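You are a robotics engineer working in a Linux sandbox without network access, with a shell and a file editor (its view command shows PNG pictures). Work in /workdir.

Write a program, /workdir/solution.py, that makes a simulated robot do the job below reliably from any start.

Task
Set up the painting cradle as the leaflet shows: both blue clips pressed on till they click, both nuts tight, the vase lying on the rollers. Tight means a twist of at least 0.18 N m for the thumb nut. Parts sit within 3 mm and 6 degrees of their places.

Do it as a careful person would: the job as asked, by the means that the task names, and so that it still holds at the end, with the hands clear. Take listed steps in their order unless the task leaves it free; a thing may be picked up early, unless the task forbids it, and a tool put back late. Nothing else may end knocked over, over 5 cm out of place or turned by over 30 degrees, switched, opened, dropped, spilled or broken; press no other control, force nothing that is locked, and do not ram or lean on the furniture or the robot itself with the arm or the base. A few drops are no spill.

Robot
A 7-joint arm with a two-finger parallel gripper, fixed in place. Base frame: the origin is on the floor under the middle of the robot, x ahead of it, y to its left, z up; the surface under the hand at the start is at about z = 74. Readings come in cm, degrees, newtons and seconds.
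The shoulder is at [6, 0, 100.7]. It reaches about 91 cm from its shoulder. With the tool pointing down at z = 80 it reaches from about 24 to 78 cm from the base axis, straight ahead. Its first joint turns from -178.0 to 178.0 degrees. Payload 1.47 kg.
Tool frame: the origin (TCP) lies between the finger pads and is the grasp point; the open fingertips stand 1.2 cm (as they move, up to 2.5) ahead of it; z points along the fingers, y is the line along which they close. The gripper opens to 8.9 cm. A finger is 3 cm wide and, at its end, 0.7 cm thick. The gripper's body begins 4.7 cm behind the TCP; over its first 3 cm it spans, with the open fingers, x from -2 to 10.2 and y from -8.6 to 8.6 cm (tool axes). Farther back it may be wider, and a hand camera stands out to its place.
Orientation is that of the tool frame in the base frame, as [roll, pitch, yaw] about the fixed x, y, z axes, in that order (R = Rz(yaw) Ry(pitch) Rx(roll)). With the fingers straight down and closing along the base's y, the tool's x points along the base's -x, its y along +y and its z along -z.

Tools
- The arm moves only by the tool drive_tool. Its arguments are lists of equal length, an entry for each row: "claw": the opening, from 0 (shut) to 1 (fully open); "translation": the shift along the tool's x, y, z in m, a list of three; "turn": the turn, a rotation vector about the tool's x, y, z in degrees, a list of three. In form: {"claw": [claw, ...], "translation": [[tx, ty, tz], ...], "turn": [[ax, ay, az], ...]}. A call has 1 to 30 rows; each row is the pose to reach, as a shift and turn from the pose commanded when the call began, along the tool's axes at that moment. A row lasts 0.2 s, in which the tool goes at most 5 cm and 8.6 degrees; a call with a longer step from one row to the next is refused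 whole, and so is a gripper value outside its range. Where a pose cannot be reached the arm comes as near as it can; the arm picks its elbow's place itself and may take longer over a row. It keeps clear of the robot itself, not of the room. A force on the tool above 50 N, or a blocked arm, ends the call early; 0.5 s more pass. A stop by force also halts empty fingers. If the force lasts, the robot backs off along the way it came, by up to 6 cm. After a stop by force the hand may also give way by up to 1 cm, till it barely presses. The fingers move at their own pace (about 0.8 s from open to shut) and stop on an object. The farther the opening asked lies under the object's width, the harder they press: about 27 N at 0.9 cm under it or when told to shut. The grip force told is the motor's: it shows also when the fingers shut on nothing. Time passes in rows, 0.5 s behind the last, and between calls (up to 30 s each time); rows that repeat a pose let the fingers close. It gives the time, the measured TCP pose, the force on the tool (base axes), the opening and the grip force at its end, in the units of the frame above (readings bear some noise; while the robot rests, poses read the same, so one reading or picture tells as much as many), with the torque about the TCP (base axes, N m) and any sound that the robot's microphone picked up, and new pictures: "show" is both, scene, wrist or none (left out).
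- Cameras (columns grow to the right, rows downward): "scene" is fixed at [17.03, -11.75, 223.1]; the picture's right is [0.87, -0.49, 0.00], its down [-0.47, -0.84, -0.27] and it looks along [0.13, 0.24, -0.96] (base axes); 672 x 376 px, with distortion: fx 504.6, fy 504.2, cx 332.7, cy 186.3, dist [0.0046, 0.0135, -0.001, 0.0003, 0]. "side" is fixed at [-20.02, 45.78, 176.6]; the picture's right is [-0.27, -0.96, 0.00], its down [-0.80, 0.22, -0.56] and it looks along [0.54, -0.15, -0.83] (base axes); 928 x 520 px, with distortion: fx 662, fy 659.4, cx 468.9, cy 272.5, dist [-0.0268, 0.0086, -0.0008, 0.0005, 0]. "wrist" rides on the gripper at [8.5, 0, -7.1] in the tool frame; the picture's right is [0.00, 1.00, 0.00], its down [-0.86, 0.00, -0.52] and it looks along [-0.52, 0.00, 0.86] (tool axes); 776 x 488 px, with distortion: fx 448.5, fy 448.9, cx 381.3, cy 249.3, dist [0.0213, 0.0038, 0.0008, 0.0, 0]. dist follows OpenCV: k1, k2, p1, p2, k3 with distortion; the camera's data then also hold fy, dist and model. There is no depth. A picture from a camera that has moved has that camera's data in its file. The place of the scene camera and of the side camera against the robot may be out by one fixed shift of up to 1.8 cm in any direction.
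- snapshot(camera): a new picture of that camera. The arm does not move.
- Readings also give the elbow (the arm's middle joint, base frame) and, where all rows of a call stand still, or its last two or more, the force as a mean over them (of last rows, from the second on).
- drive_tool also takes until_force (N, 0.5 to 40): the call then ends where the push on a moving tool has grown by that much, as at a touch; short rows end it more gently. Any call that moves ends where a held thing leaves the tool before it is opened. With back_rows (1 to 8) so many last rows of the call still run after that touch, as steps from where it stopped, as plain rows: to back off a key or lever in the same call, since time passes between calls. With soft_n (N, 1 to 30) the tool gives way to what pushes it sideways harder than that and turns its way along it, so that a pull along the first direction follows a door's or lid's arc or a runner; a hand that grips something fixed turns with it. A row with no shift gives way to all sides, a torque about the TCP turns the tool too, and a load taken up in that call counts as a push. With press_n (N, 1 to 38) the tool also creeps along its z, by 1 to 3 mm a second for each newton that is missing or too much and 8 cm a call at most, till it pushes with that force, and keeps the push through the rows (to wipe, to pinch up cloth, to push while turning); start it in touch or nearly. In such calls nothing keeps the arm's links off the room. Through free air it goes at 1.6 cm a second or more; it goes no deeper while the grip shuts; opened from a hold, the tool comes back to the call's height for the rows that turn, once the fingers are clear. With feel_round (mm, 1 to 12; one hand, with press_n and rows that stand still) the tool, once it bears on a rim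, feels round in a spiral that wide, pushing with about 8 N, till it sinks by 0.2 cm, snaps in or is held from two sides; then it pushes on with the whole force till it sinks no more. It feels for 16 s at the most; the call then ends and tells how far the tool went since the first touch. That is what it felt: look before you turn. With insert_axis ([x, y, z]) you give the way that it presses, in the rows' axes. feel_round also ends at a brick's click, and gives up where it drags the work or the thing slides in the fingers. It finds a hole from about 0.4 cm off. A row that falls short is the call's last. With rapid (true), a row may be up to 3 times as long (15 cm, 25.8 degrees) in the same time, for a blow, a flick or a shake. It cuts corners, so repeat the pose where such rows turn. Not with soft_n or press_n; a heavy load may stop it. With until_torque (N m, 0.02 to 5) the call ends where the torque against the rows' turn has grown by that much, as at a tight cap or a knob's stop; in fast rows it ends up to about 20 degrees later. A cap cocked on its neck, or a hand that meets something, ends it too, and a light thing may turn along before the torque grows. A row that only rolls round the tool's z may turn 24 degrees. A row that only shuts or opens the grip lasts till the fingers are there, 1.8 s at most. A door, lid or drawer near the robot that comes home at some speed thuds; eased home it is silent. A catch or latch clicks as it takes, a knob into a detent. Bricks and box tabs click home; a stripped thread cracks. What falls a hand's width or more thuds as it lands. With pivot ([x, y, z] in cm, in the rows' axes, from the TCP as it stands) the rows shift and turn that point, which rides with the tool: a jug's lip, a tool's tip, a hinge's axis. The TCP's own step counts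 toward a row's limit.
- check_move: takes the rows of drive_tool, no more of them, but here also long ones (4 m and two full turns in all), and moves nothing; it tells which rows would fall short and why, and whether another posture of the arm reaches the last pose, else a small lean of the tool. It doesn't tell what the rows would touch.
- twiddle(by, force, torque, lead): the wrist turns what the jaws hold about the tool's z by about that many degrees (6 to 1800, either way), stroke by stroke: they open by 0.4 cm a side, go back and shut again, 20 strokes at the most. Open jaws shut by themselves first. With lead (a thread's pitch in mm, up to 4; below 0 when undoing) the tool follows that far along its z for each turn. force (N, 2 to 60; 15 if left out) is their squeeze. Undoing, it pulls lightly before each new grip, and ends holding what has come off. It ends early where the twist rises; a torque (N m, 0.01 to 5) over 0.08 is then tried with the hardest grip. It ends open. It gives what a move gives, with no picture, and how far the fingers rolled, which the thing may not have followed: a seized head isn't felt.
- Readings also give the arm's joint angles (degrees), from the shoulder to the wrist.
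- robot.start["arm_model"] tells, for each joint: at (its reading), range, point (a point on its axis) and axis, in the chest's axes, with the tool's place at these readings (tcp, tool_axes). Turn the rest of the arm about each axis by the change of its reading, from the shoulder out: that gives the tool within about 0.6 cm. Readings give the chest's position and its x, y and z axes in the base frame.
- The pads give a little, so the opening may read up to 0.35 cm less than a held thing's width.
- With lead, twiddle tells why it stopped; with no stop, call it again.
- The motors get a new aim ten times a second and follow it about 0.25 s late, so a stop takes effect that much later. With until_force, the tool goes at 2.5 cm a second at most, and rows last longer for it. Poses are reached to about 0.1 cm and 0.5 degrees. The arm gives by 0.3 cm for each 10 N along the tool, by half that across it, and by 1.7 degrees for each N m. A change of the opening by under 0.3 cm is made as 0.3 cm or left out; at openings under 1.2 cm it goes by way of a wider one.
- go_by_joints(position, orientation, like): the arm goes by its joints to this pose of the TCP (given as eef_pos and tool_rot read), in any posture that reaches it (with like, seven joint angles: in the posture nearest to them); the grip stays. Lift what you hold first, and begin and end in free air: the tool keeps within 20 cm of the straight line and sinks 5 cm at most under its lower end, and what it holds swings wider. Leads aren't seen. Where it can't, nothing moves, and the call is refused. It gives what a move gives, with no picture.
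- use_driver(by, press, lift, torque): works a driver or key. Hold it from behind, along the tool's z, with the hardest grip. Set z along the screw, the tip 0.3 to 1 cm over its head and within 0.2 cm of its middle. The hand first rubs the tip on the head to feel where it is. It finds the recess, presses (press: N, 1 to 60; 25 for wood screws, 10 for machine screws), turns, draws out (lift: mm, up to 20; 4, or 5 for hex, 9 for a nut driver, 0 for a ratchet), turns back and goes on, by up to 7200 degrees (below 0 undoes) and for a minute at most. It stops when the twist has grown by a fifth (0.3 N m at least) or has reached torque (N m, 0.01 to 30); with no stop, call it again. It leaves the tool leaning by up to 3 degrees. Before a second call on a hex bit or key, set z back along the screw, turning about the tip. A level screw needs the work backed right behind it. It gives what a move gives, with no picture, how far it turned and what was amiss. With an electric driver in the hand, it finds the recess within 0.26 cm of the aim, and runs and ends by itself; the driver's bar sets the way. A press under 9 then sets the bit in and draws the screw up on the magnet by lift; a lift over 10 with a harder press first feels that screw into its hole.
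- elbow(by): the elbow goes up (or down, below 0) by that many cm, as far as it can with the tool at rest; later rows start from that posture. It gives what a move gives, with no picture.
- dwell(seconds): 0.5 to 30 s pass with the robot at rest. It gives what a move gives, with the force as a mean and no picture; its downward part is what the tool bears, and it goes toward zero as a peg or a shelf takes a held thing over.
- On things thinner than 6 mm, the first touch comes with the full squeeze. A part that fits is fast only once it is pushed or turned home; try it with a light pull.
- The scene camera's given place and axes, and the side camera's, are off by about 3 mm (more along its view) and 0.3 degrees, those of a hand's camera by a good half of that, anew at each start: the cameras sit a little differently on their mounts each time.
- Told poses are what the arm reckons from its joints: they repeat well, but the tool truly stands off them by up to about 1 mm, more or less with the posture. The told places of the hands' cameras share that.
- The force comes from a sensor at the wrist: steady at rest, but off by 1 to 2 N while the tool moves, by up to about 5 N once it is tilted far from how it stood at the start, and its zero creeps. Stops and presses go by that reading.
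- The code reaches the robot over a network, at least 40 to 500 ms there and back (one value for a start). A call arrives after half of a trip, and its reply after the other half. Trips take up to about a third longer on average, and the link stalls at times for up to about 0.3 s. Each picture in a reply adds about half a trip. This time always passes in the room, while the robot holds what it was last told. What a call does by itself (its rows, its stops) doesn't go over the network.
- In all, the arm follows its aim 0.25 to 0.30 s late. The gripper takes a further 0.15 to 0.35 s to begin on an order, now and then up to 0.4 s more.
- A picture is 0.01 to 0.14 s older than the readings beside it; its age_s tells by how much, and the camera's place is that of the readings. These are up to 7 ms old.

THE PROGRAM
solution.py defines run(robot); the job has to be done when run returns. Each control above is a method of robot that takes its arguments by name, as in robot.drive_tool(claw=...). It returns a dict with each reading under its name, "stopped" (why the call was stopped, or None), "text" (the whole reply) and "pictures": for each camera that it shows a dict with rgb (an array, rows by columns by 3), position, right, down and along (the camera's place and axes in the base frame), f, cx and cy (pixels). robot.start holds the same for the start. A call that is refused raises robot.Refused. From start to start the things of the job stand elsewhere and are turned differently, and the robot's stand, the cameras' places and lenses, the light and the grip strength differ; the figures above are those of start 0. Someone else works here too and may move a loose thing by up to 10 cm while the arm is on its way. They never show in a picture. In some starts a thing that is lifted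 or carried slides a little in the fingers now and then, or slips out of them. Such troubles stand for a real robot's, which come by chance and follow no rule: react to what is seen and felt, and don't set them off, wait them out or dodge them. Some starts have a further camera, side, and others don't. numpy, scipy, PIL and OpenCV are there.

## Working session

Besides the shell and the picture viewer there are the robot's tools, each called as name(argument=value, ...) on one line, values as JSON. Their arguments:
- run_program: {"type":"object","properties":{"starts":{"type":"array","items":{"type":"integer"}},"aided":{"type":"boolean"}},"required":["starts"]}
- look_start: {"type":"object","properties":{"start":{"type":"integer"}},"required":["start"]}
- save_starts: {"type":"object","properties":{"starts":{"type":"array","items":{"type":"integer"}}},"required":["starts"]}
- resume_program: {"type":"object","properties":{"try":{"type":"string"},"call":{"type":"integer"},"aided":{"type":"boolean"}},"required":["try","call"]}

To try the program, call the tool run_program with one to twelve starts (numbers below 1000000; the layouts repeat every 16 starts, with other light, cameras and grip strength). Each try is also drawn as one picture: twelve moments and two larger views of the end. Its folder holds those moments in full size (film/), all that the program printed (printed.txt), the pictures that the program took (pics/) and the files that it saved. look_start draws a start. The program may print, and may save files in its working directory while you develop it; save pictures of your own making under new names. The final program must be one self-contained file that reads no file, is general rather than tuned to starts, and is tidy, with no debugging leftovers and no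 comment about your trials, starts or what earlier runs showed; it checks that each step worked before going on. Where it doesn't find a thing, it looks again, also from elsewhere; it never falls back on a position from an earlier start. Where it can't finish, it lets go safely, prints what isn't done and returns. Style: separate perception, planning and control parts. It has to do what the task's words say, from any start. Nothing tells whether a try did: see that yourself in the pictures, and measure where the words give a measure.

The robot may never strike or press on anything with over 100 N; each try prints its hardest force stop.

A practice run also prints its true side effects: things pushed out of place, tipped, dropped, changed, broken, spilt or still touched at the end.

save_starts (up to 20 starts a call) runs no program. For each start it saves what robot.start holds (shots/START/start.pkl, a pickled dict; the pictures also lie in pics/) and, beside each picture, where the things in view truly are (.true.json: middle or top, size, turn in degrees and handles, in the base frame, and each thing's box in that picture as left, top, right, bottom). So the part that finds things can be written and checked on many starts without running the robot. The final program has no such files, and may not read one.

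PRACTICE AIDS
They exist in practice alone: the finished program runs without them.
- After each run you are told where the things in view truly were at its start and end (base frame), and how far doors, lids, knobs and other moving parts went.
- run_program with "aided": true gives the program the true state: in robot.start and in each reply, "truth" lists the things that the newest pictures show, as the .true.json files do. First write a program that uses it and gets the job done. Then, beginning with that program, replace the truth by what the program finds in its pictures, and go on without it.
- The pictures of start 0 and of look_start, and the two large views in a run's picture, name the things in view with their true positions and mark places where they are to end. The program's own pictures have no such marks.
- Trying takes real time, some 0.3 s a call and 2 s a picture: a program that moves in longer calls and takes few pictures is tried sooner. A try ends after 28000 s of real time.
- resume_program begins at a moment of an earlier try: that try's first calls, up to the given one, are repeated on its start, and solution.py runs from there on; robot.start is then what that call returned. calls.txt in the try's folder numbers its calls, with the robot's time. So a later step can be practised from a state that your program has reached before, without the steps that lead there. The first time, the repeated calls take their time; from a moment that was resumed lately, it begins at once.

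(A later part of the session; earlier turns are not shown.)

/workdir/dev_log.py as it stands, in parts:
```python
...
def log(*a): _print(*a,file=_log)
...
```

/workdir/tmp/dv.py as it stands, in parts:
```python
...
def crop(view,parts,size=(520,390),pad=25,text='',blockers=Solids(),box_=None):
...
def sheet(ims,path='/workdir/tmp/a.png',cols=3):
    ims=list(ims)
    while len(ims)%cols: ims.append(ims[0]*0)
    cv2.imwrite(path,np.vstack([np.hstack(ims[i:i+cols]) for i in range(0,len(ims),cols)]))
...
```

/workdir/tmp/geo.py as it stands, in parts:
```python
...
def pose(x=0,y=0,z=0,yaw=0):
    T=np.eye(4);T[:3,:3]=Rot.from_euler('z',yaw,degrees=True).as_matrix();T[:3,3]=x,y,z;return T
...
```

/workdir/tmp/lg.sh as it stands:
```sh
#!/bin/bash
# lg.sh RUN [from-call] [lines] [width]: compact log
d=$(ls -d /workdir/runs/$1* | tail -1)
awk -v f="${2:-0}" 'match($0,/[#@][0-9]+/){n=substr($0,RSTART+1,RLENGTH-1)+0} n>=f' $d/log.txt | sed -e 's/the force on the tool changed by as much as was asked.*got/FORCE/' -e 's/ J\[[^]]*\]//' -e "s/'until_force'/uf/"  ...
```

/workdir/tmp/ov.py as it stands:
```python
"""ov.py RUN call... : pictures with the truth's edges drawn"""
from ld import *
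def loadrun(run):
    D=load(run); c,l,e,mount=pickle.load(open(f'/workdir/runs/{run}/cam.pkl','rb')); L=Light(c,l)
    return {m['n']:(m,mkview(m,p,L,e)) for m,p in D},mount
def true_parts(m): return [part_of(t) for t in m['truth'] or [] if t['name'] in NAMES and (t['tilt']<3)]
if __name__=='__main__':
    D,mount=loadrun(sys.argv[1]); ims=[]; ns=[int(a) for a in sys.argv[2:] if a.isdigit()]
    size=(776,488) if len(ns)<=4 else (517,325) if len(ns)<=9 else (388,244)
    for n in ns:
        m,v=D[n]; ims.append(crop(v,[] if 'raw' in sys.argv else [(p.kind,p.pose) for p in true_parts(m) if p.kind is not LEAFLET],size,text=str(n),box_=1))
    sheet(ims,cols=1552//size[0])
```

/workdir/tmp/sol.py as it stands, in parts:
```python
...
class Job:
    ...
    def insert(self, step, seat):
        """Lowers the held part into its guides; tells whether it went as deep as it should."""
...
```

run_program(starts=[0,1,2,3], aided=true)

```text
start 0: the program ran to its end; ended at 862 s after 266 calls; force stops 0; side effects: none; picture: runs/018_start0/film.png
truly, at the start (base frame, cm): cradle base middle [42.4, 31.1, 79.0], turned -45.0 degrees; drip pan middle [60.0, 10.8, 74.9], turned 131.0 degrees; slotted cheek middle [29.7, 65.9, 78.0], turned -44.0 degrees; rubber roller middle [19.2, 49.1, 76.2], turned -48.0 degrees; rest pillar middle [66.1, -5.8, 76.9], turned -177.0 degrees; slotted cheek middle [34.0, 61.7, 78.0], turned -44.0 degrees; rubber roller middle [23.3, 52.8, 76.2], turned -48.0 degrees; rest pillar middle [39.4, 12.1, 76.9], turned 1.0 degrees; hand rest middle [29.1, 25.0, 74.6], turned -55.0 degrees; brush cup middle [60.4, -3.4, 76.4], turned -157.0 degrees; half painted vase middle [74.7, 21.6, 80.0], turned 177.0 degrees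; keeper clip middle [21.4, 75.4, 74.9], turned -9.0 degrees; thumb nut middle [43.3, 8.7, 74.9], turned 105.0 degrees; keeper clip middle [15.7, 40.6, 74.9], turned -167.0 degrees; thumb nut middle [48.7, 6.1, 74.9], turned -146.0 degrees
truly, at the end (base frame, cm): cradle base middle [42.4, 31.1, 79.0], turned -45.0 degrees; drip pan middle [43.9, 32.8, 75.9], turned 135.0 degrees; slotted cheek middle [49.3, 27.4, 78.2], turned -44.0 degrees; rubber roller middle [42.3, 31.1, 79.6], turned 135.0 degrees; rest pillar middle [30.3, 34.5, 78.9], turned -22.0 degrees; slotted cheek middle [38.6, 37.9, 78.2], turned -45.0 degrees; rubber roller middle [45.4, 34.3, 79.6], turned 135.0 degrees; rest pillar middle [45.7, 19.0, 78.9], turned -75.0 degrees; hand rest middle [38.0, 26.7, 82.4], turned -45.0 degrees; brush cup middle [53.8, 25.5, 77.4], turned -174.0 degrees; half painted vase middle [43.8, 32.8, 82.7], turned 45.0 degrees; keeper clip middle [49.3, 27.4, 80.7], turned -44.0 degrees; thumb nut middle [45.8, 19.0, 83.9], turned 23.0 degrees; keeper clip middle [38.6, 37.9, 80.7], turned 135.0 degrees; thumb nut middle [30.2, 34.5, 83.9], turned -39.0 degrees; leaflet middle [58.0, 47.6, 87.3], turned -47.0 degrees
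notes []

start 1: the program ran to its end; ended at 312 s after 148 calls; force stops 0; side effects: none; picture: runs/018_start1/film.png
truly, at the start (base frame, cm): cradle base middle [42.4, 31.1, 79.0], turned -45.0 degrees; drip pan middle [66.2, 18.4, 74.9], turned -33.0 degrees; slotted cheek middle [25.1, 67.7, 78.0], turned -41.0 degrees; rubber roller middle [21.3, 47.5, 76.2], turned -45.0 degrees; rest pillar middle [79.6, 19.0, 76.9], turned -146.0 degrees; slotted cheek middle [29.6, 63.7, 78.0], turned -41.0 degrees; rubber roller middle [16.0, 42.3, 75.4], turned 127.0 degrees; rest pillar middle [62.0, 13.0, 76.9], turned -24.0 degrees; hand rest middle [23.9, 24.3, 74.6], turned 137.0 degrees; brush cup middle [71.2, 3.6, 76.4], turned -16.0 degrees; half painted vase middle [71.4, -8.8, 80.0], turned 127.0 degrees; keeper clip middle [16.5, 77.9, 74.9], turned 18.0 degrees; thumb nut middle [42.2, 11.1, 74.9], turned -176.0 degrees; keeper clip middle [2.7, 50.8, 74.9], turned -104.0 degrees; thumb nut middle [78.7, 5.3, 74.9], turned 80.0 degrees; roller holder middle [23.3, 49.5, 74.7], turned -45.0 degrees
truly, at the end (base frame, cm): cradle base middle [42.4, 31.1, 79.0], turned -45.0 degrees; drip pan middle [44.2, 32.7, 75.9], turned -45.0 degrees; slotted cheek middle [25.1, 67.7, 78.0], turned -41.0 degrees; rubber roller middle [21.3, 47.5, 76.2], turned -45.0 degrees; rest pillar middle [79.6, 19.0, 76.9], turned -146.0 degrees; slotted cheek middle [29.1, 55.6, 75.9], turned -47.0 degrees; rubber roller middle [16.0, 42.3, 75.4], turned 127.0 degrees; rest pillar middle [62.0, 13.0, 76.9], turned -24.0 degrees; hand rest middle [23.9, 24.3, 74.6], turned 137.0 degrees; brush cup middle [71.2, 3.6, 76.4], turned -16.0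 degrees; half painted vase middle [71.4, -8.8, 80.0], turned 127.0 degrees; keeper clip middle [16.5, 77.9, 74.9], turned 18.0 degrees; thumb nut middle [42.2, 11.1, 74.9], turned -176.0 degrees; keeper clip middle [2.7, 50.8, 74.9], turned -104.0 degrees; thumb nut middle [78.7, 5.3, 74.9], turned 80.0 degrees; cheek holder middle [27.3, 65.7, 75.0], turned -41.0 degrees
<run_path>.Trouble: the slotted cheek could not be fitted
notes [61, 75, 88, 100, 112, 124, 136, 148]

start 2: the program ran to its end; ended at 388 s after 166 calls; force stops 0; side effects: none; picture: runs/018_start2/film.png
truly, at the start (base frame, cm): cradle base middle [47.0, 22.0, 79.0], turned -90.0 degrees; drip pan middle [45.4, -27.3, 74.9], turned 86.0 degrees; slotted cheek middle [59.5, 56.2, 78.0], turned -78.0 degrees; rubber roller middle [30.9, 42.1, 75.4], turned -67.0 degrees; rest pillar middle [37.1, -2.7, 76.9], turned -25.0 degrees; slotted cheek middle [60.7, 50.4, 78.0], turned -78.0 degrees; rubber roller middle [46.9, 50.3, 76.2], turned -76.0 degrees; rest pillar middle [47.6, 0.1, 76.9], turned -100.0 degrees; hand rest middle [30.4, 16.5, 74.6], turned -81.0 degrees; brush cup middle [77.2, -7.6, 76.4], turned -166.0 degrees; half painted vase middle [53.5, -5.3, 80.0], turned -86.0 degrees; keeper clip middle [50.0, 64.0, 74.9], turned 95.0 degrees; thumb nut middle [51.6, -13.5, 74.9], turned -114.0 degrees; keeper clip middle [54.4, 70.9, 74.9], turned 133.0 degrees; thumb nut middle [43.6, -7.7, 74.9], turned -162.0 degrees; leaflet middle [70.3, 21.0, 87.3], turned -89.0 degrees
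truly, at the end (base frame, cm): cradle base middle [47.0, 22.0, 79.0], turned -90.0 degrees; drip pan middle [49.3, 22.0, 75.9], turned -90.0 degrees; slotted cheek middle [59.5, 56.2, 78.0], turned -78.0 degrees; rubber roller middle [30.9, 42.1, 75.4], turned -67.0 degrees; rest pillar middle [37.1, -2.7, 76.9], turned -25.0 degrees; slotted cheek middle [61.1, 50.5, 78.6], turned -79.0 degrees; rubber roller middle [46.9, 50.3, 76.2], turned -76.0 degrees; rest pillar middle [47.6, 0.1, 76.9], turned -100.0 degrees; hand rest middle [30.4, 16.5, 74.6], turned -81.0 degrees; brush cup middle [77.2, -7.6, 76.4], turned -166.0 degrees; half painted vase middle [53.5, -5.3, 80.0], turned -86.0 degrees; keeper clip middle [50.0, 64.0, 74.9], turned 95.0 degrees; thumb nut middle [51.6, -13.5, 74.9], turned -114.0 degrees; keeper clip middle [54.4, 70.9, 74.9], turned 133.0 degrees; thumb nut middle [43.6, -7.7, 74.9], turned -162.0 degrees; cheek holder middle [60.1, 53.3, 75.0], turned -78.0 degrees
<run_path>.Trouble: the slotted cheek could not be fitted
notes [44, 74, 88, 101, 114, 127, 140, 153, 166]

start 3: the program ran to its end; ended at 545 s after 279 calls; force stops 0; side effects: none; picture: runs/018_start3/film.png
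truly, at the start (base frame, cm): cradle base middle [31.7, 43.0, 79.0], turned 133.0 degrees; drip pan middle [71.6, 16.3, 74.9], turned -129.0 degrees; slotted cheek middle [31.1, 81.5, 78.0], turned -45.0 degrees; rubber roller middle [11.2, 59.4, 76.2], turned -45.0 degrees; rest pillar middle [54.9, 23.2, 76.9], turned 173.0 degrees; slotted cheek middle [35.3, 77.3, 78.0], turned -45.0 degrees; rubber roller middle [15.1, 63.4, 76.2], turned -45.0 degrees; rest pillar middle [40.9, 25.3, 76.9], turned -147.0 degrees; hand rest middle [16.4, 34.7, 74.6], turned 150.0 degrees; brush cup middle [47.2, 20.6, 76.4], turned 87.0 degrees; half painted vase middle [67.0, 31.8, 80.0], turned -56.0 degrees; keeper clip middle [-6.5, 63.8, 74.9], turned 114.0 degrees; thumb nut middle [52.9, 10.3, 74.9], turned -162.0 degrees; keeper clip middle [0.8, 47.9, 74.9], turned -152.0 degrees; thumb nut middle [55.1, -3.1, 74.9], turned 51.0 degrees; roller holder middle [13.1, 61.4, 74.7], turned -45.0 degrees
truly, at the end (base frame, cm): cradle base middle [31.7, 43.0, 79.0], turned 133.0 degrees; drip pan middle [30.0, 41.6, 75.9], turned -47.0 degrees; slotted cheek middle [25.0, 47.0, 78.2], turned -47.0 degrees; rubber roller middle [31.8, 42.9, 79.6], turned -47.0 degrees; rest pillar middle [43.8, 39.2, 78.9], turned 179.0 degrees; slotted cheek middle [35.2, 36.0, 78.2], turned -47.0 degrees; rubber roller middle [28.4, 40.1, 79.6], turned -47.0 degrees; rest pillar middle [44.7, 27.3, 75.1], turned -125.0 degrees; hand rest middle [16.4, 34.7, 74.6], turned 150.0 degrees; brush cup middle [47.2, 20.6, 76.4], turned 87.0 degrees; half painted vase middle [67.0, 31.8, 80.0], turned -56.0 degrees; keeper clip middle [25.0, 47.0, 80.7], turned 133.0 degrees; thumb nut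 middle [52.9, 10.3, 74.9], turned -162.0 degrees; keeper clip middle [35.2, 36.0, 80.7], turned 133.0 degrees; thumb nut middle [55.1, -3.1, 74.9], turned 51.0 degrees
<run_path>.Trouble: the rest pillar could not be fitted
notes [162, 173, 204, 214, 238, 246, 254, 279, 279, 279, 279, 279]
```

```bash
cd /workdir && cat > tmp/ev.sh <<'E'
#!/bin/bash
# ev.sh RUNPREFIX [max lines]: notable events
for d in /workdir/runs/$1*; do echo "== $(basename $d)"; grep -E '^!!|SLID|NEWPLACE|heard: [^s]|REFUSED|Error|SHORT.*False' $d/log.txt | sed -e 's/.* p\[.*heard/heard/' -e 's/^ *//' -e 's/; the commanded pose.*//' | cut -c1-110 | uniq | head -${2:-12} | paste -sd'|' ; done
E
chmod +x tmp/ev.sh; tmp/ev.sh 018 16; tmp/lg.sh 018_start1 55 14 200; echo;  tmp/lg.sh 018_start2 38 8 200; tmp/lg.sh 018_start2 66 18 200
```

```text
== 018_start0
@53 NEWPLACE cheek holder [31.9, 63.8, 75.0] yaw-44.0 tilt0
== 018_start1
!! slotted cheek: the part has left the fingers|@65 NEWPLACE slotted cheek [29.1, 55.6, 75.9] yaw-47.0 tilt90|!! slotted cheek: the fingers did not close on the part
== 018_start2
@42 NEWPLACE drip pan [50.9, -24.0, 74.9] yaw84.0 tilt0|!! drip pan: the drip pan has moved|!! slotted cheek: the part has left the fingers|@78 NEWPLACE slotted cheek [61.1, 50.5, 78.6] yaw-79.0 tilt8|!! slotted cheek: the slotted cheek has moved
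== 018_start3
@57 NEWPLACE cheek holder [33.2, 79.4, 75.0] yaw-45.0 tilt0|@67 NEWPLACE slotted cheek [27.1, 81.5, 78.0] yaw-45.0 tilt0|@67 NEWPLACE slotted cheek [31.6, 77.3, 78.0] yaw-45.0 tilt0|@67 NEWPLACE cheek holder [29.4, 79.4, 75.0] yaw-45.0 tilt0|@91 INHAND slotted cheek off[-0.33  0.04  0.65] tilt3 SLID|@94 insert SHORT [ 0.16 -0.19  0.81] False|@96 INHAND slotted cheek off[-0.24  0.06  0.37] tilt3 SLID|@99 insert SHORT [ 0.03 -0.01  0.27] False|@101 INHAND slotted cheek off[-0.16  0.08  0.3 ] tilt0 SLID|!! keeper clip: the fingers met something on the way to the keeper clip|@171 NEWPLACE keeper clip [0.7, 67.4, 74.9] yaw108.0 tilt0|!! keeper clip: the keeper clip has moved|heard: thud | stops so far: 1 | stopped in row 7: the held thing left the tool|!! rest pillar: the part has left the fingers|@208 NEWPLACE rest pillar [44.7, 27.3, 75.1] yaw-125.0 tilt90|!! rest pillar: the rest pillar is not where it was
  #55 d2  t121 p[29.32,63.43,86.51] r[179.9,-4.8,48.5] F[0.3,-0.2,0.1] w3.8 g0.0 
  #56 d21 {uf: 8} t126 p[29.75,63.83,80.5] r[179.9,-4.8,48.5] F[0.3,-0.2,-0.1] w3.8 g0.1 
    @57 sight slotted cheek s0.65 d[-0.05 -0.03 -0.   -0.    0.    0.02] err[0.07 0.12 0.06] -0.5 tilt0
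  #58 d1  t127 p[29.71,63.84,80.48] r[179.9,-4.8,48.5] F[0.3,-0.2,-0.1] w1.2 g22.7 
    @59 take slotted cheek s0.63 d[-0.07 -0.15  0.   -0.    0.    0.  ] err[0.16 0.07 0.06] -0.5 tilt1
    @59 sight_held slotted cheek s0.73 d[-0.1  -0.09 -0.06 -0.73  1.45  0.15] err[ 0.05 -0.01 -0.  ] -0.4 tilt1
  #60 d5  t129 p[29.62,63.85,83.05] r[179.9,-4.8,48.5] F[0.3,-0.2,-0.4] w1.2 g23.0 
> put @60 slotted cheek cost0.7 lean5/5 open3.8/2.6
  #61 d18  t132 p[36.76,48.3,87.57] r[-179.9,-5.2,46.6] F[0.3,-0.1,-0.2] w0.24 g0.2 stopped in row 10: the held thing left the tool; the commanded pose is now the measured one
! put @61 Slipped: the part has left the fingers
!! slotted cheek: the part has left the fingers
  #62 d1  t133 p[36.76,48.29,87.59] r[-179.9,-5.1,46.5] F[0.4,-0.2,0.0] w2.64 g0.1 
  #63 d3  t134 p[36.72,48.27,92.61] r[-179.9,-5.2,46.5] F[0.3,-0.2,0.0] w2.64 g0.1 
  #64 d9  t138 p[43.33,47.85,99.04] r[-166.8,-15.2,52.2] F[0.3,0.0,-0.2] w8.84 g0.0 

  #38 d16  t96 p[45.32,-27.43,84.39] r[-179.9,0.1,86.3] F[0.0,0.2,0.1] w8.0 g0.0 
    @39 sight drip pan s0.75 d[ 0.04 -0.05 -0.    0.   -0.   -0.2 ] err[-0.03 -0.13  0.05] 0.1 tilt0
  #40 d2  t98 p[45.33,-27.47,83.35] r[-179.9,0.1,86.3] F[0.1,0.0,0.0] w8.0 g0.1 
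  #41 d20 {uf: 8} t102 p[45.4,-27.45,77.41] r[-179.9,0.1,85.8] F[-0.1,0.0,0.6] w8.0 g0.0 
    @42 NEWPLACE drip pan [50.9, -24.0, 74.9] yaw84.0 tilt0
    @42 sight drip pan s0.15 d[ 0.07  0.01  0.    0.   -0.   -2.86] err[-5.46 -3.42  0.05] -0.8 tilt0
  #43 d1  t104 p[45.38,-27.42,77.4] r[-179.9,0.1,85.8] F[-0.1,0.0,0.6] w8.0 g0.0 
  #44 d6  t106 p[45.31,-27.41,84.4] r[-180.0,0.2,86.4] F[0.0,-0.1,0.1] w8.0 g0.0 
  #66 d24  t158 p[58.06,49.63,86.54] r[179.7,-20.0,11.8] F[-0.2,0.3,0.5] w3.85 g0.1 
    @67 sight slotted cheek s0.73 d[ 0.04  0.08 -0.   -0.   -0.    0.54] err[ 0.23 -0.14  0.05] -0.2 tilt0
  #68 d2  t159 p[58.47,49.81,85.56] r[179.7,-20.0,11.9] F[0.1,0.5,0.5] w3.8 g0.0 
  #69 d20 {uf: 8} t164 p[60.54,50.28,79.95] r[-179.8,-20.1,11.7] F[-0.5,0.5,0.6] w3.8 g0.0 
    @70 sight slotted cheek s0.66 d[-0.1   0.02 -0.    0.    0.    0.04] err[ 0.13 -0.12  0.05] -0.2 tilt0
  #71 d1  t166 p[60.54,50.24,79.98] r[-179.8,-20.1,11.7] F[-0.4,0.4,0.7] w1.2 g19.4 
    @72 take slotted cheek s0.58 d[-0.07  0.02 -0.    0.    0.   -0.  ] err[ 0.25 -0.08  0.05] -0.3 tilt0
    @72 sight_held slotted cheek s0.71 d[-0.27 -0.04 -0.59 -0.16 -0.65  0.21] err[-0.02 -0.12 -0.54] -0.1 tilt0
  #73 d5  t168 p[60.53,50.25,82.52] r[-179.8,-20.1,11.7] F[0.0,0.3,0.1] w1.2 g18.6 
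> put @73 slotted cheek cost1.6 lean20/20 open3.8/2.6
  #74 d16  t170 p[58.53,45.45,87.22] r[-179.8,-20.4,9.4] F[-0.2,-0.1,0.4] w0.25 g0.1 stopped in row 5: the held thing left the tool; the commanded pose is now the measured one
! put @74 Slipped: the part has left the fingers
!! slotted cheek: the part has left the fingers
  #75 d1  t171 p[58.51,45.47,87.19] r[-179.9,-20.3,9.4] F[0.0,0.4,0.5] w2.65 g0.1 
  #76 d3  t172 p[58.55,45.41,92.19] r[-179.9,-20.2,9.4] F[-0.1,0.2,0.4] w2.65 g0.0 
  #77 d15  t177 p[62.96,37.71,98.24] r[-158.2,-26.0,30.1] F[0.2,0.4,0.6] w8.88 g0.0 
    @78 NEWPLACE slotted cheek [61.1, 50.5, 78.6] yaw-79.0 tilt8
  #79 d13  t180 p[51.73,50.74,98.27] r[157.9,-25.9,51.3] F[-0.1,0.5,0.8] w8.88 g0.1 
```

```bash
cd /workdir && tmp/lg.sh 018_start3 199 12 230; tmp/lg.sh 018_start3 84 26 170 | grep -v "^  #[0-9]* d[0-9]*  t"; tmp/lg.sh 018_start3 158 5 200; python - <<'E'
import sys; sys.path.insert(0,'tmp')
from ov import *
ims=[]
for run,ns in (('018_start1',(65,67)),('018_start2',(78,80)),('018_start3',(208,210))):
    D,mount=loadrun(run)
    for n in ns:
        n=min(D,key=lambda k:abs(k-n)); ims.append(crop(D[n][1],[],(517,325),text=f'{run} {n}',box_=1))
sheet([ims[i] for i in (0,2,4,1,3,5)])
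E
```

```text
  #199 d20 {uf: 8} t406 p[40.76,25.36,79.3] r[-179.8,0.2,38.1] F[-0.2,0.1,-0.1] w4.85 g0.0 stops so far: 1
    @200 sight rest pillar s0.81 d[-0.01  0.04  0.   -0.    0.   -0.  ] err[-0.15  0.06  0.06] 0.0 tilt0
  #201 d1  t407 p[40.75,25.37,79.31] r[179.7,-0.1,38.1] F[-0.3,0.1,0.0] w2.2 g23.8 stops so far: 1
    @202 take rest pillar s0.72 d[ 0.04  0.02  0.   -0.    0.   -0.  ] err[-0.06  0.03  0.06] 0.0 tilt0
    @202 sight_held rest pillar s0.73 d[-0.01  0.    0.02 -0.2   0.33 -0.  ] err[-0.06  0.03  0.08] 0.0 tilt0
  #203 d5  t409 p[40.78,25.33,81.87] r[179.7,0.0,38.1] F[-0.1,0.3,-0.6] w2.2 g23.7 stops so far: 1
> put @203 rest pillar cost0.2 lean0/0 open4.8/3.6
  #204 d12  t411 p[43.19,34.07,89.57] r[179.8,0.1,29.8] F[0.3,0.2,-0.1] w1.23 g0.1 heard: thud | stops so far: 1 | stopped in row 7: the held thing left the tool; the commanded pose is now the measured one
! put @204 Slipped: the part has left the fingers
!! rest pillar: the part has left the fingers
  #205 d1  t412 p[43.18,34.04,89.6] r[179.9,0.0,29.9] F[0.2,0.6,0.0] w3.65 g0.1 stops so far: 1
  #206 d3  t414 p[43.15,34.08,94.64] r[179.9,0.0,29.9] F[-0.4,-0.3,-0.1] w3.65 g0.0 stops so far: 1
  #85 d21 {uf: 8} t183 p[26.42,81.08,79.89] r[-180.0,-45.1,44.7] F[-0.3,0.6,-0.3] w3.84 g0.0 
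    @86 sight slotted cheek s0.66 d[ 0.01  0.   -0.   -0.    0.    0.16] err[-0.13  0.01  0.06] 0.2 tilt0
    @88 take slotted cheek s0.63 d[-0.02  0.   -0.   -0.    0.   -0.  ] err[-0.11  0.05  0.06] 0.0 tilt0
    @88 sight_held slotted cheek s0.64 d[-0.06 -0.05  0.   -1.95  2.07 -0.1 ] err[-0.17  0.    0.06] -0.1 tilt0
> put @89 slotted cheek cost5.0 lean45/45 open3.8/2.6
    @91 INHAND slotted cheek off[-0.33  0.04  0.65] tilt3 SLID
    @91 sight_held slotted cheek s0.71 d[-0.3  -0.28 -0.04 -6.91  7.26  0.12] err[-0.49 -0.36  0.69] 0.3 tilt3
    @91 put cradle base s0.87 d[ 0.    0.04  0.   -0.   -0.    0.1 ] err[-0.12  0.02  0.11] 0.0 tilt0
> insert @92 slotted cheek 
  #93 d7 {uf: 8} t194 p[24.45,46.55,81.34] r[179.9,-45.3,43.2] F[0.1,0.5,-0.5] w1.2 g22.9 stopped in row 4: FORCE
  #94 d3 {'press_n': 18,'feel_round': 3,'insert_axis': [-0.71,-0.0,0.7]} t205 p[24.51,46.33,80.88] r[-176.3,-48.7,40.0] F[-0.1,0.5,0.6] w1.2 g23.0 the tool went since the
    @94 insert SHORT [ 0.16 -0.19  0.81] False
    @96 INHAND slotted cheek off[-0.24  0.06  0.37] tilt3 SLID
    @96 sight_held slotted cheek s0.79 d[-0.19 -0.19 -0.32 -3.91  3.94  0.35] err[-0.31 -0.19  0.12] 0.5 tilt3
    @96 put cradle base s0.86 d[ 0.02  0.02  0.   -0.   -0.    0.05] err[-0.1   0.04  0.11] 0.1 tilt0
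> insert @97 slotted cheek 
  #98 d7 {uf: 8} t209 p[24.34,46.47,81.02] r[179.8,-44.9,43.2] F[0.1,0.3,-0.7] w1.2 g23.0 stopped in row 4: FORCE
  #99 d3 {'press_n': 18,'feel_round': 3,'insert_axis': [-0.71,-0.0,0.71]} t212 p[24.4,46.52,80.34] r[-180.0,-45.0,42.6] F[0.4,0.3,-0.3] w1.2 g23.0 the tool went since the
    @99 insert SHORT [ 0.03 -0.01  0.27] False
    @158 sight keeper clip s0.99 d[-0.12  0.06 -0.    0.   -0.   -0.06] err[-0.06 -0.01  0.06] 0.0 tilt0
  #159 d2  t324 p[-6.6,63.82,83.63] r[179.9,0.0,24.1] F[0.0,0.2,0.1] w4.64 g0.0 
  #160 d21 {uf: 8} t325 p[-6.6,63.84,83.62] r[179.9,0.0,24.1] F[-0.2,0.2,0.0] w4.64 g0.1 stops so far: 1 | stopped in row 2: the arm was blocked (arm near the robot's body); the commanded pose is now 
  #161 d1  t326 p[-6.6,63.83,83.59] r[179.9,0.0,24.1] F[-0.1,0.1,0.1] w4.64 g0.0 stops so far: 1
  #162 d2  t327 p[-6.42,63.66,84.31] r[179.9,0.0,24.1] F[-0.4,0.3,-0.5] w4.64 g0.0 stops so far: 1
```

View /workdir/tmp/a.png

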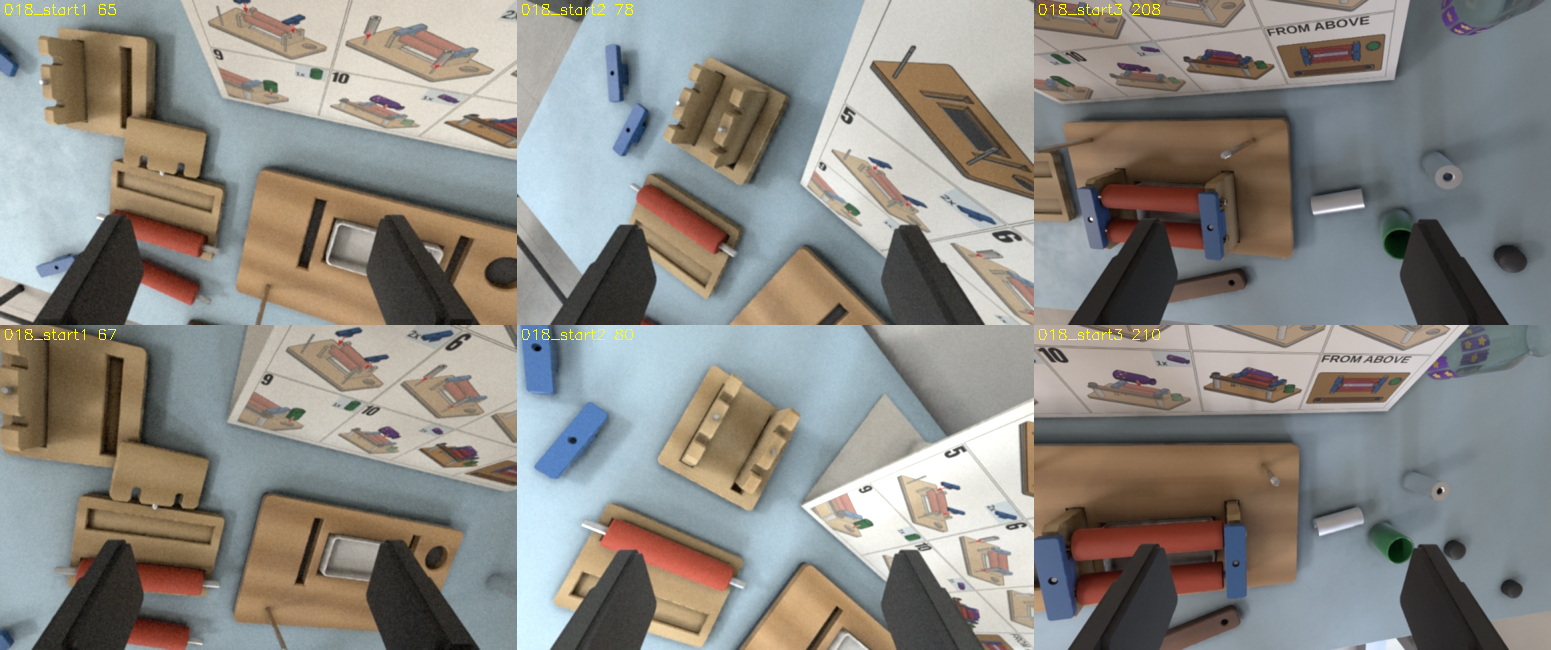

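```bash
cd /workdir; grep -h "cpu" runs/018*/log.txt; grep -E "#1(5[5-9]|60|6[3-9]) " runs/018_start3/log.txt | sed -e 's/ F\[[^]]*\]//' | cut -c1-200;  tmp/lg.sh 018_start3 169 8 200 | grep -v find; grep -h "SHORT" runs/018_start0/log.txt | cut -c1-70 | paste -sd'|'; grep -h " check " runs/018_start0/log.txt | cut -c1-120
```

```text
cpu 27.751130801
cpu 21.039456504
cpu 25.322824923000002
cpu 42.818456076000004
  #156 drive 14  t320 p[14.98,56.83,90.43] r[179.6,0.1,31.5] w4.64 g0.0 J[115,30,-41,96,21,63,36] 
  #157 drive 13  t323 p[-6.46,63.68,84.35] r[179.8,0.0,24.1] w4.64 g0.1 J[110,43,-13,76,10,62,72] 
  #159 drive 2  t324 p[-6.6,63.82,83.63] r[179.9,0.0,24.1] w4.64 g0.0 J[110,44,-13,76,10,61,72] 
  #160 drive 21 {'until_force': 8} t325 p[-6.6,63.84,83.62] r[179.9,0.0,24.1] w4.64 g0.1 J[110,44,-13,76,10,61,72] stops so far: 1 | stopped in row 2: the arm was blocked (arm near the robot's body); 
  #163 drive 23  t332 p[-1.44,67.91,98.96] r[-166.8,-15.2,95.7] w8.87 g0.0 J[90,32,3,75,14,60,-11] stops so far: 1
  #165 drive 12  t335 p[-14.48,60.05,98.28] r[158.1,-26.0,111.6] w8.87 g0.1 J[109,16,7,103,-39,43,33] stops so far: 1
  #167 drive 26  t343 p[-6.55,63.77,84.5] r[179.8,-0.1,24.0] w4.6 g0.1 J[99,42,3,76,-3,62,79] stops so far: 1
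  #169 drive 2  t344 p[-6.56,63.82,83.6] r[179.8,-0.1,24.0] w4.6 g0.0 J[99,43,3,76,-3,61,79] stops so far: 1
  #169 d2  t344 p[-6.56,63.82,83.6] r[179.8,-0.1,24.0] F[-0.5,-0.2,0.0] w4.6 g0.0 stops so far: 1
  #170 d21 {uf: 8} t349 p[-6.63,63.77,77.54] r[-179.9,0.2,24.0] F[0.0,0.2,-0.2] w4.6 g0.0 stops so far: 1
    @171 NEWPLACE keeper clip [0.7, 67.4, 74.9] yaw108.0 tilt0
    @171 sight keeper clip s0.02 d[ 0.12  0.59 -0.   -0.    0.    0.31] err[-7.16 -3.03  0.06] 6.3 tilt0
  #172 d1  t350 p[-6.63,63.78,77.57] r[-179.8,0.2,24.0] F[0.0,0.0,-0.2] w4.6 g0.1 stops so far: 1
  #173 d6  t352 p[-6.56,63.73,84.58] r[179.9,-0.2,24.0] F[-0.2,0.1,0.0] w4.6 g0.0 stops so far: 1
! take @173 Trouble: the keeper clip has moved
!! keeper clip: the keeper clip has moved
    @48 insert SHORT [ 0.11  0.08 -0.02] True|    @63 insert SHORT [ 0.1   0.03 -0.02] True|    @78 insert SHORT [ 0.11  0.08 -0.03] True|    @94 insert SHORT [ 0.06  0.01 -0.04] True|    @111 insert SHORT [ 0.    0.04 -0.05] True|    @127 insert SHORT [0.05 0.04 0.11] True|    @128 click SHORT [ 0.09  0.09 -0.05] None|    @145 insert SHORT [ 0.06 -0.03  0.1 ] True|    @146 click SHORT [ 0.09  0.03 -0.06] None|    @163 insert SHORT [ 0.07  0.02 -0.04] True|    @179 insert SHORT [ 0.05 -0.01 -0.03] True|    @194 insert SHORT [ 0.07  0.02 -0.07] True|    @210 insert SHORT [0.04 0.04 0.58] True|    @213 tighten SHORT [-0.02  0.05 -0.03] None|    @228 insert SHORT [ 0.12 -0.03  0.55] True|    @231 tighten SHORT [ 0.16 -0.08 -0.03] None|    @246 insert SHORT [ 0.07  0.02 -0.04] True|    @262 insert SHORT [0.01 0.04 0.02] True
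    @51 check drip pan s0.72 d[-0.12  0.1  -0.   -0.   -0.    0.21] err[-0.06 -0.02  0.1 ] 0.3 tilt0
    @66 check slotted cheek s0.76 d[ 0.02  0.02 -0.   -0.   -0.    0.08] err[0.03 0.08 0.1 ] 0.2 tilt0
    @81 check slotted cheek s0.81 d[ 0.05  0.04 -0.    0.   -0.    0.2 ] err[0.03 0.05 0.1 ] 0.3 tilt0
    @97 check rubber roller s0.91 d[ 0.02  0.06 -0.   -0.   -0.    0.24] err[0.01 0.   0.1 ] 0.4 tilt4
    @114 check rubber roller s0.91 d[-0.08  0.03 -0.   -0.   -0.   -0.18] err[0.03 0.01 0.1 ] 0.1 tilt9
    @132 check keeper clip s0.97 d[-0.01  0.01  0.   -0.   -0.    0.41] err[-0.    0.04  0.1 ] 0.6 tilt0
    @150 check keeper clip s0.97 d[-0.03  0.01  0.   -0.    0.    0.76] err[-0.09  0.04  0.1 ] -0.2 tilt0
    @166 check rest pillar s0.96 d[ 0.06  0.    0.   -0.   -0.    0.  ] err[-0.12 -0.02  0.1 ] -0.0 tilt0
    @182 check rest pillar s0.96 d[-0.03  0.07  0.    0.    0.    0.  ] err[-0.05  0.03  0.1 ] 0.0 tilt0
    @197 check hand rest s0.78 d[-0.05  0.15  0.    0.    0.    0.16] err[-0.01  0.01  0.1 ] 0.5 tilt0
    @216 check thumb nut s0.71 d[ 0.14  0.04 -0.    0.    0.   -0.  ] err[-0.02  0.02  0.1 ] -0.0 tilt0
    @234 check thumb nut s0.94 d[ 0.05 -0.03 -0.   -0.    0.    0.  ] err[0.02 0.03 0.1 ] -0.0 tilt0
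    @249 check brush cup s0.67 d[-0.06  0.07 -0.   -0.   -0.   -0.  ] err[-0.07 -0.02  0.1 ] -0.0 tilt0
    @265 check vase s0.62 d[-0.17  0.07  0.    0.    0.   -0.23] err[-0.03 -0.06  0.22] 0.0 tilt90
```

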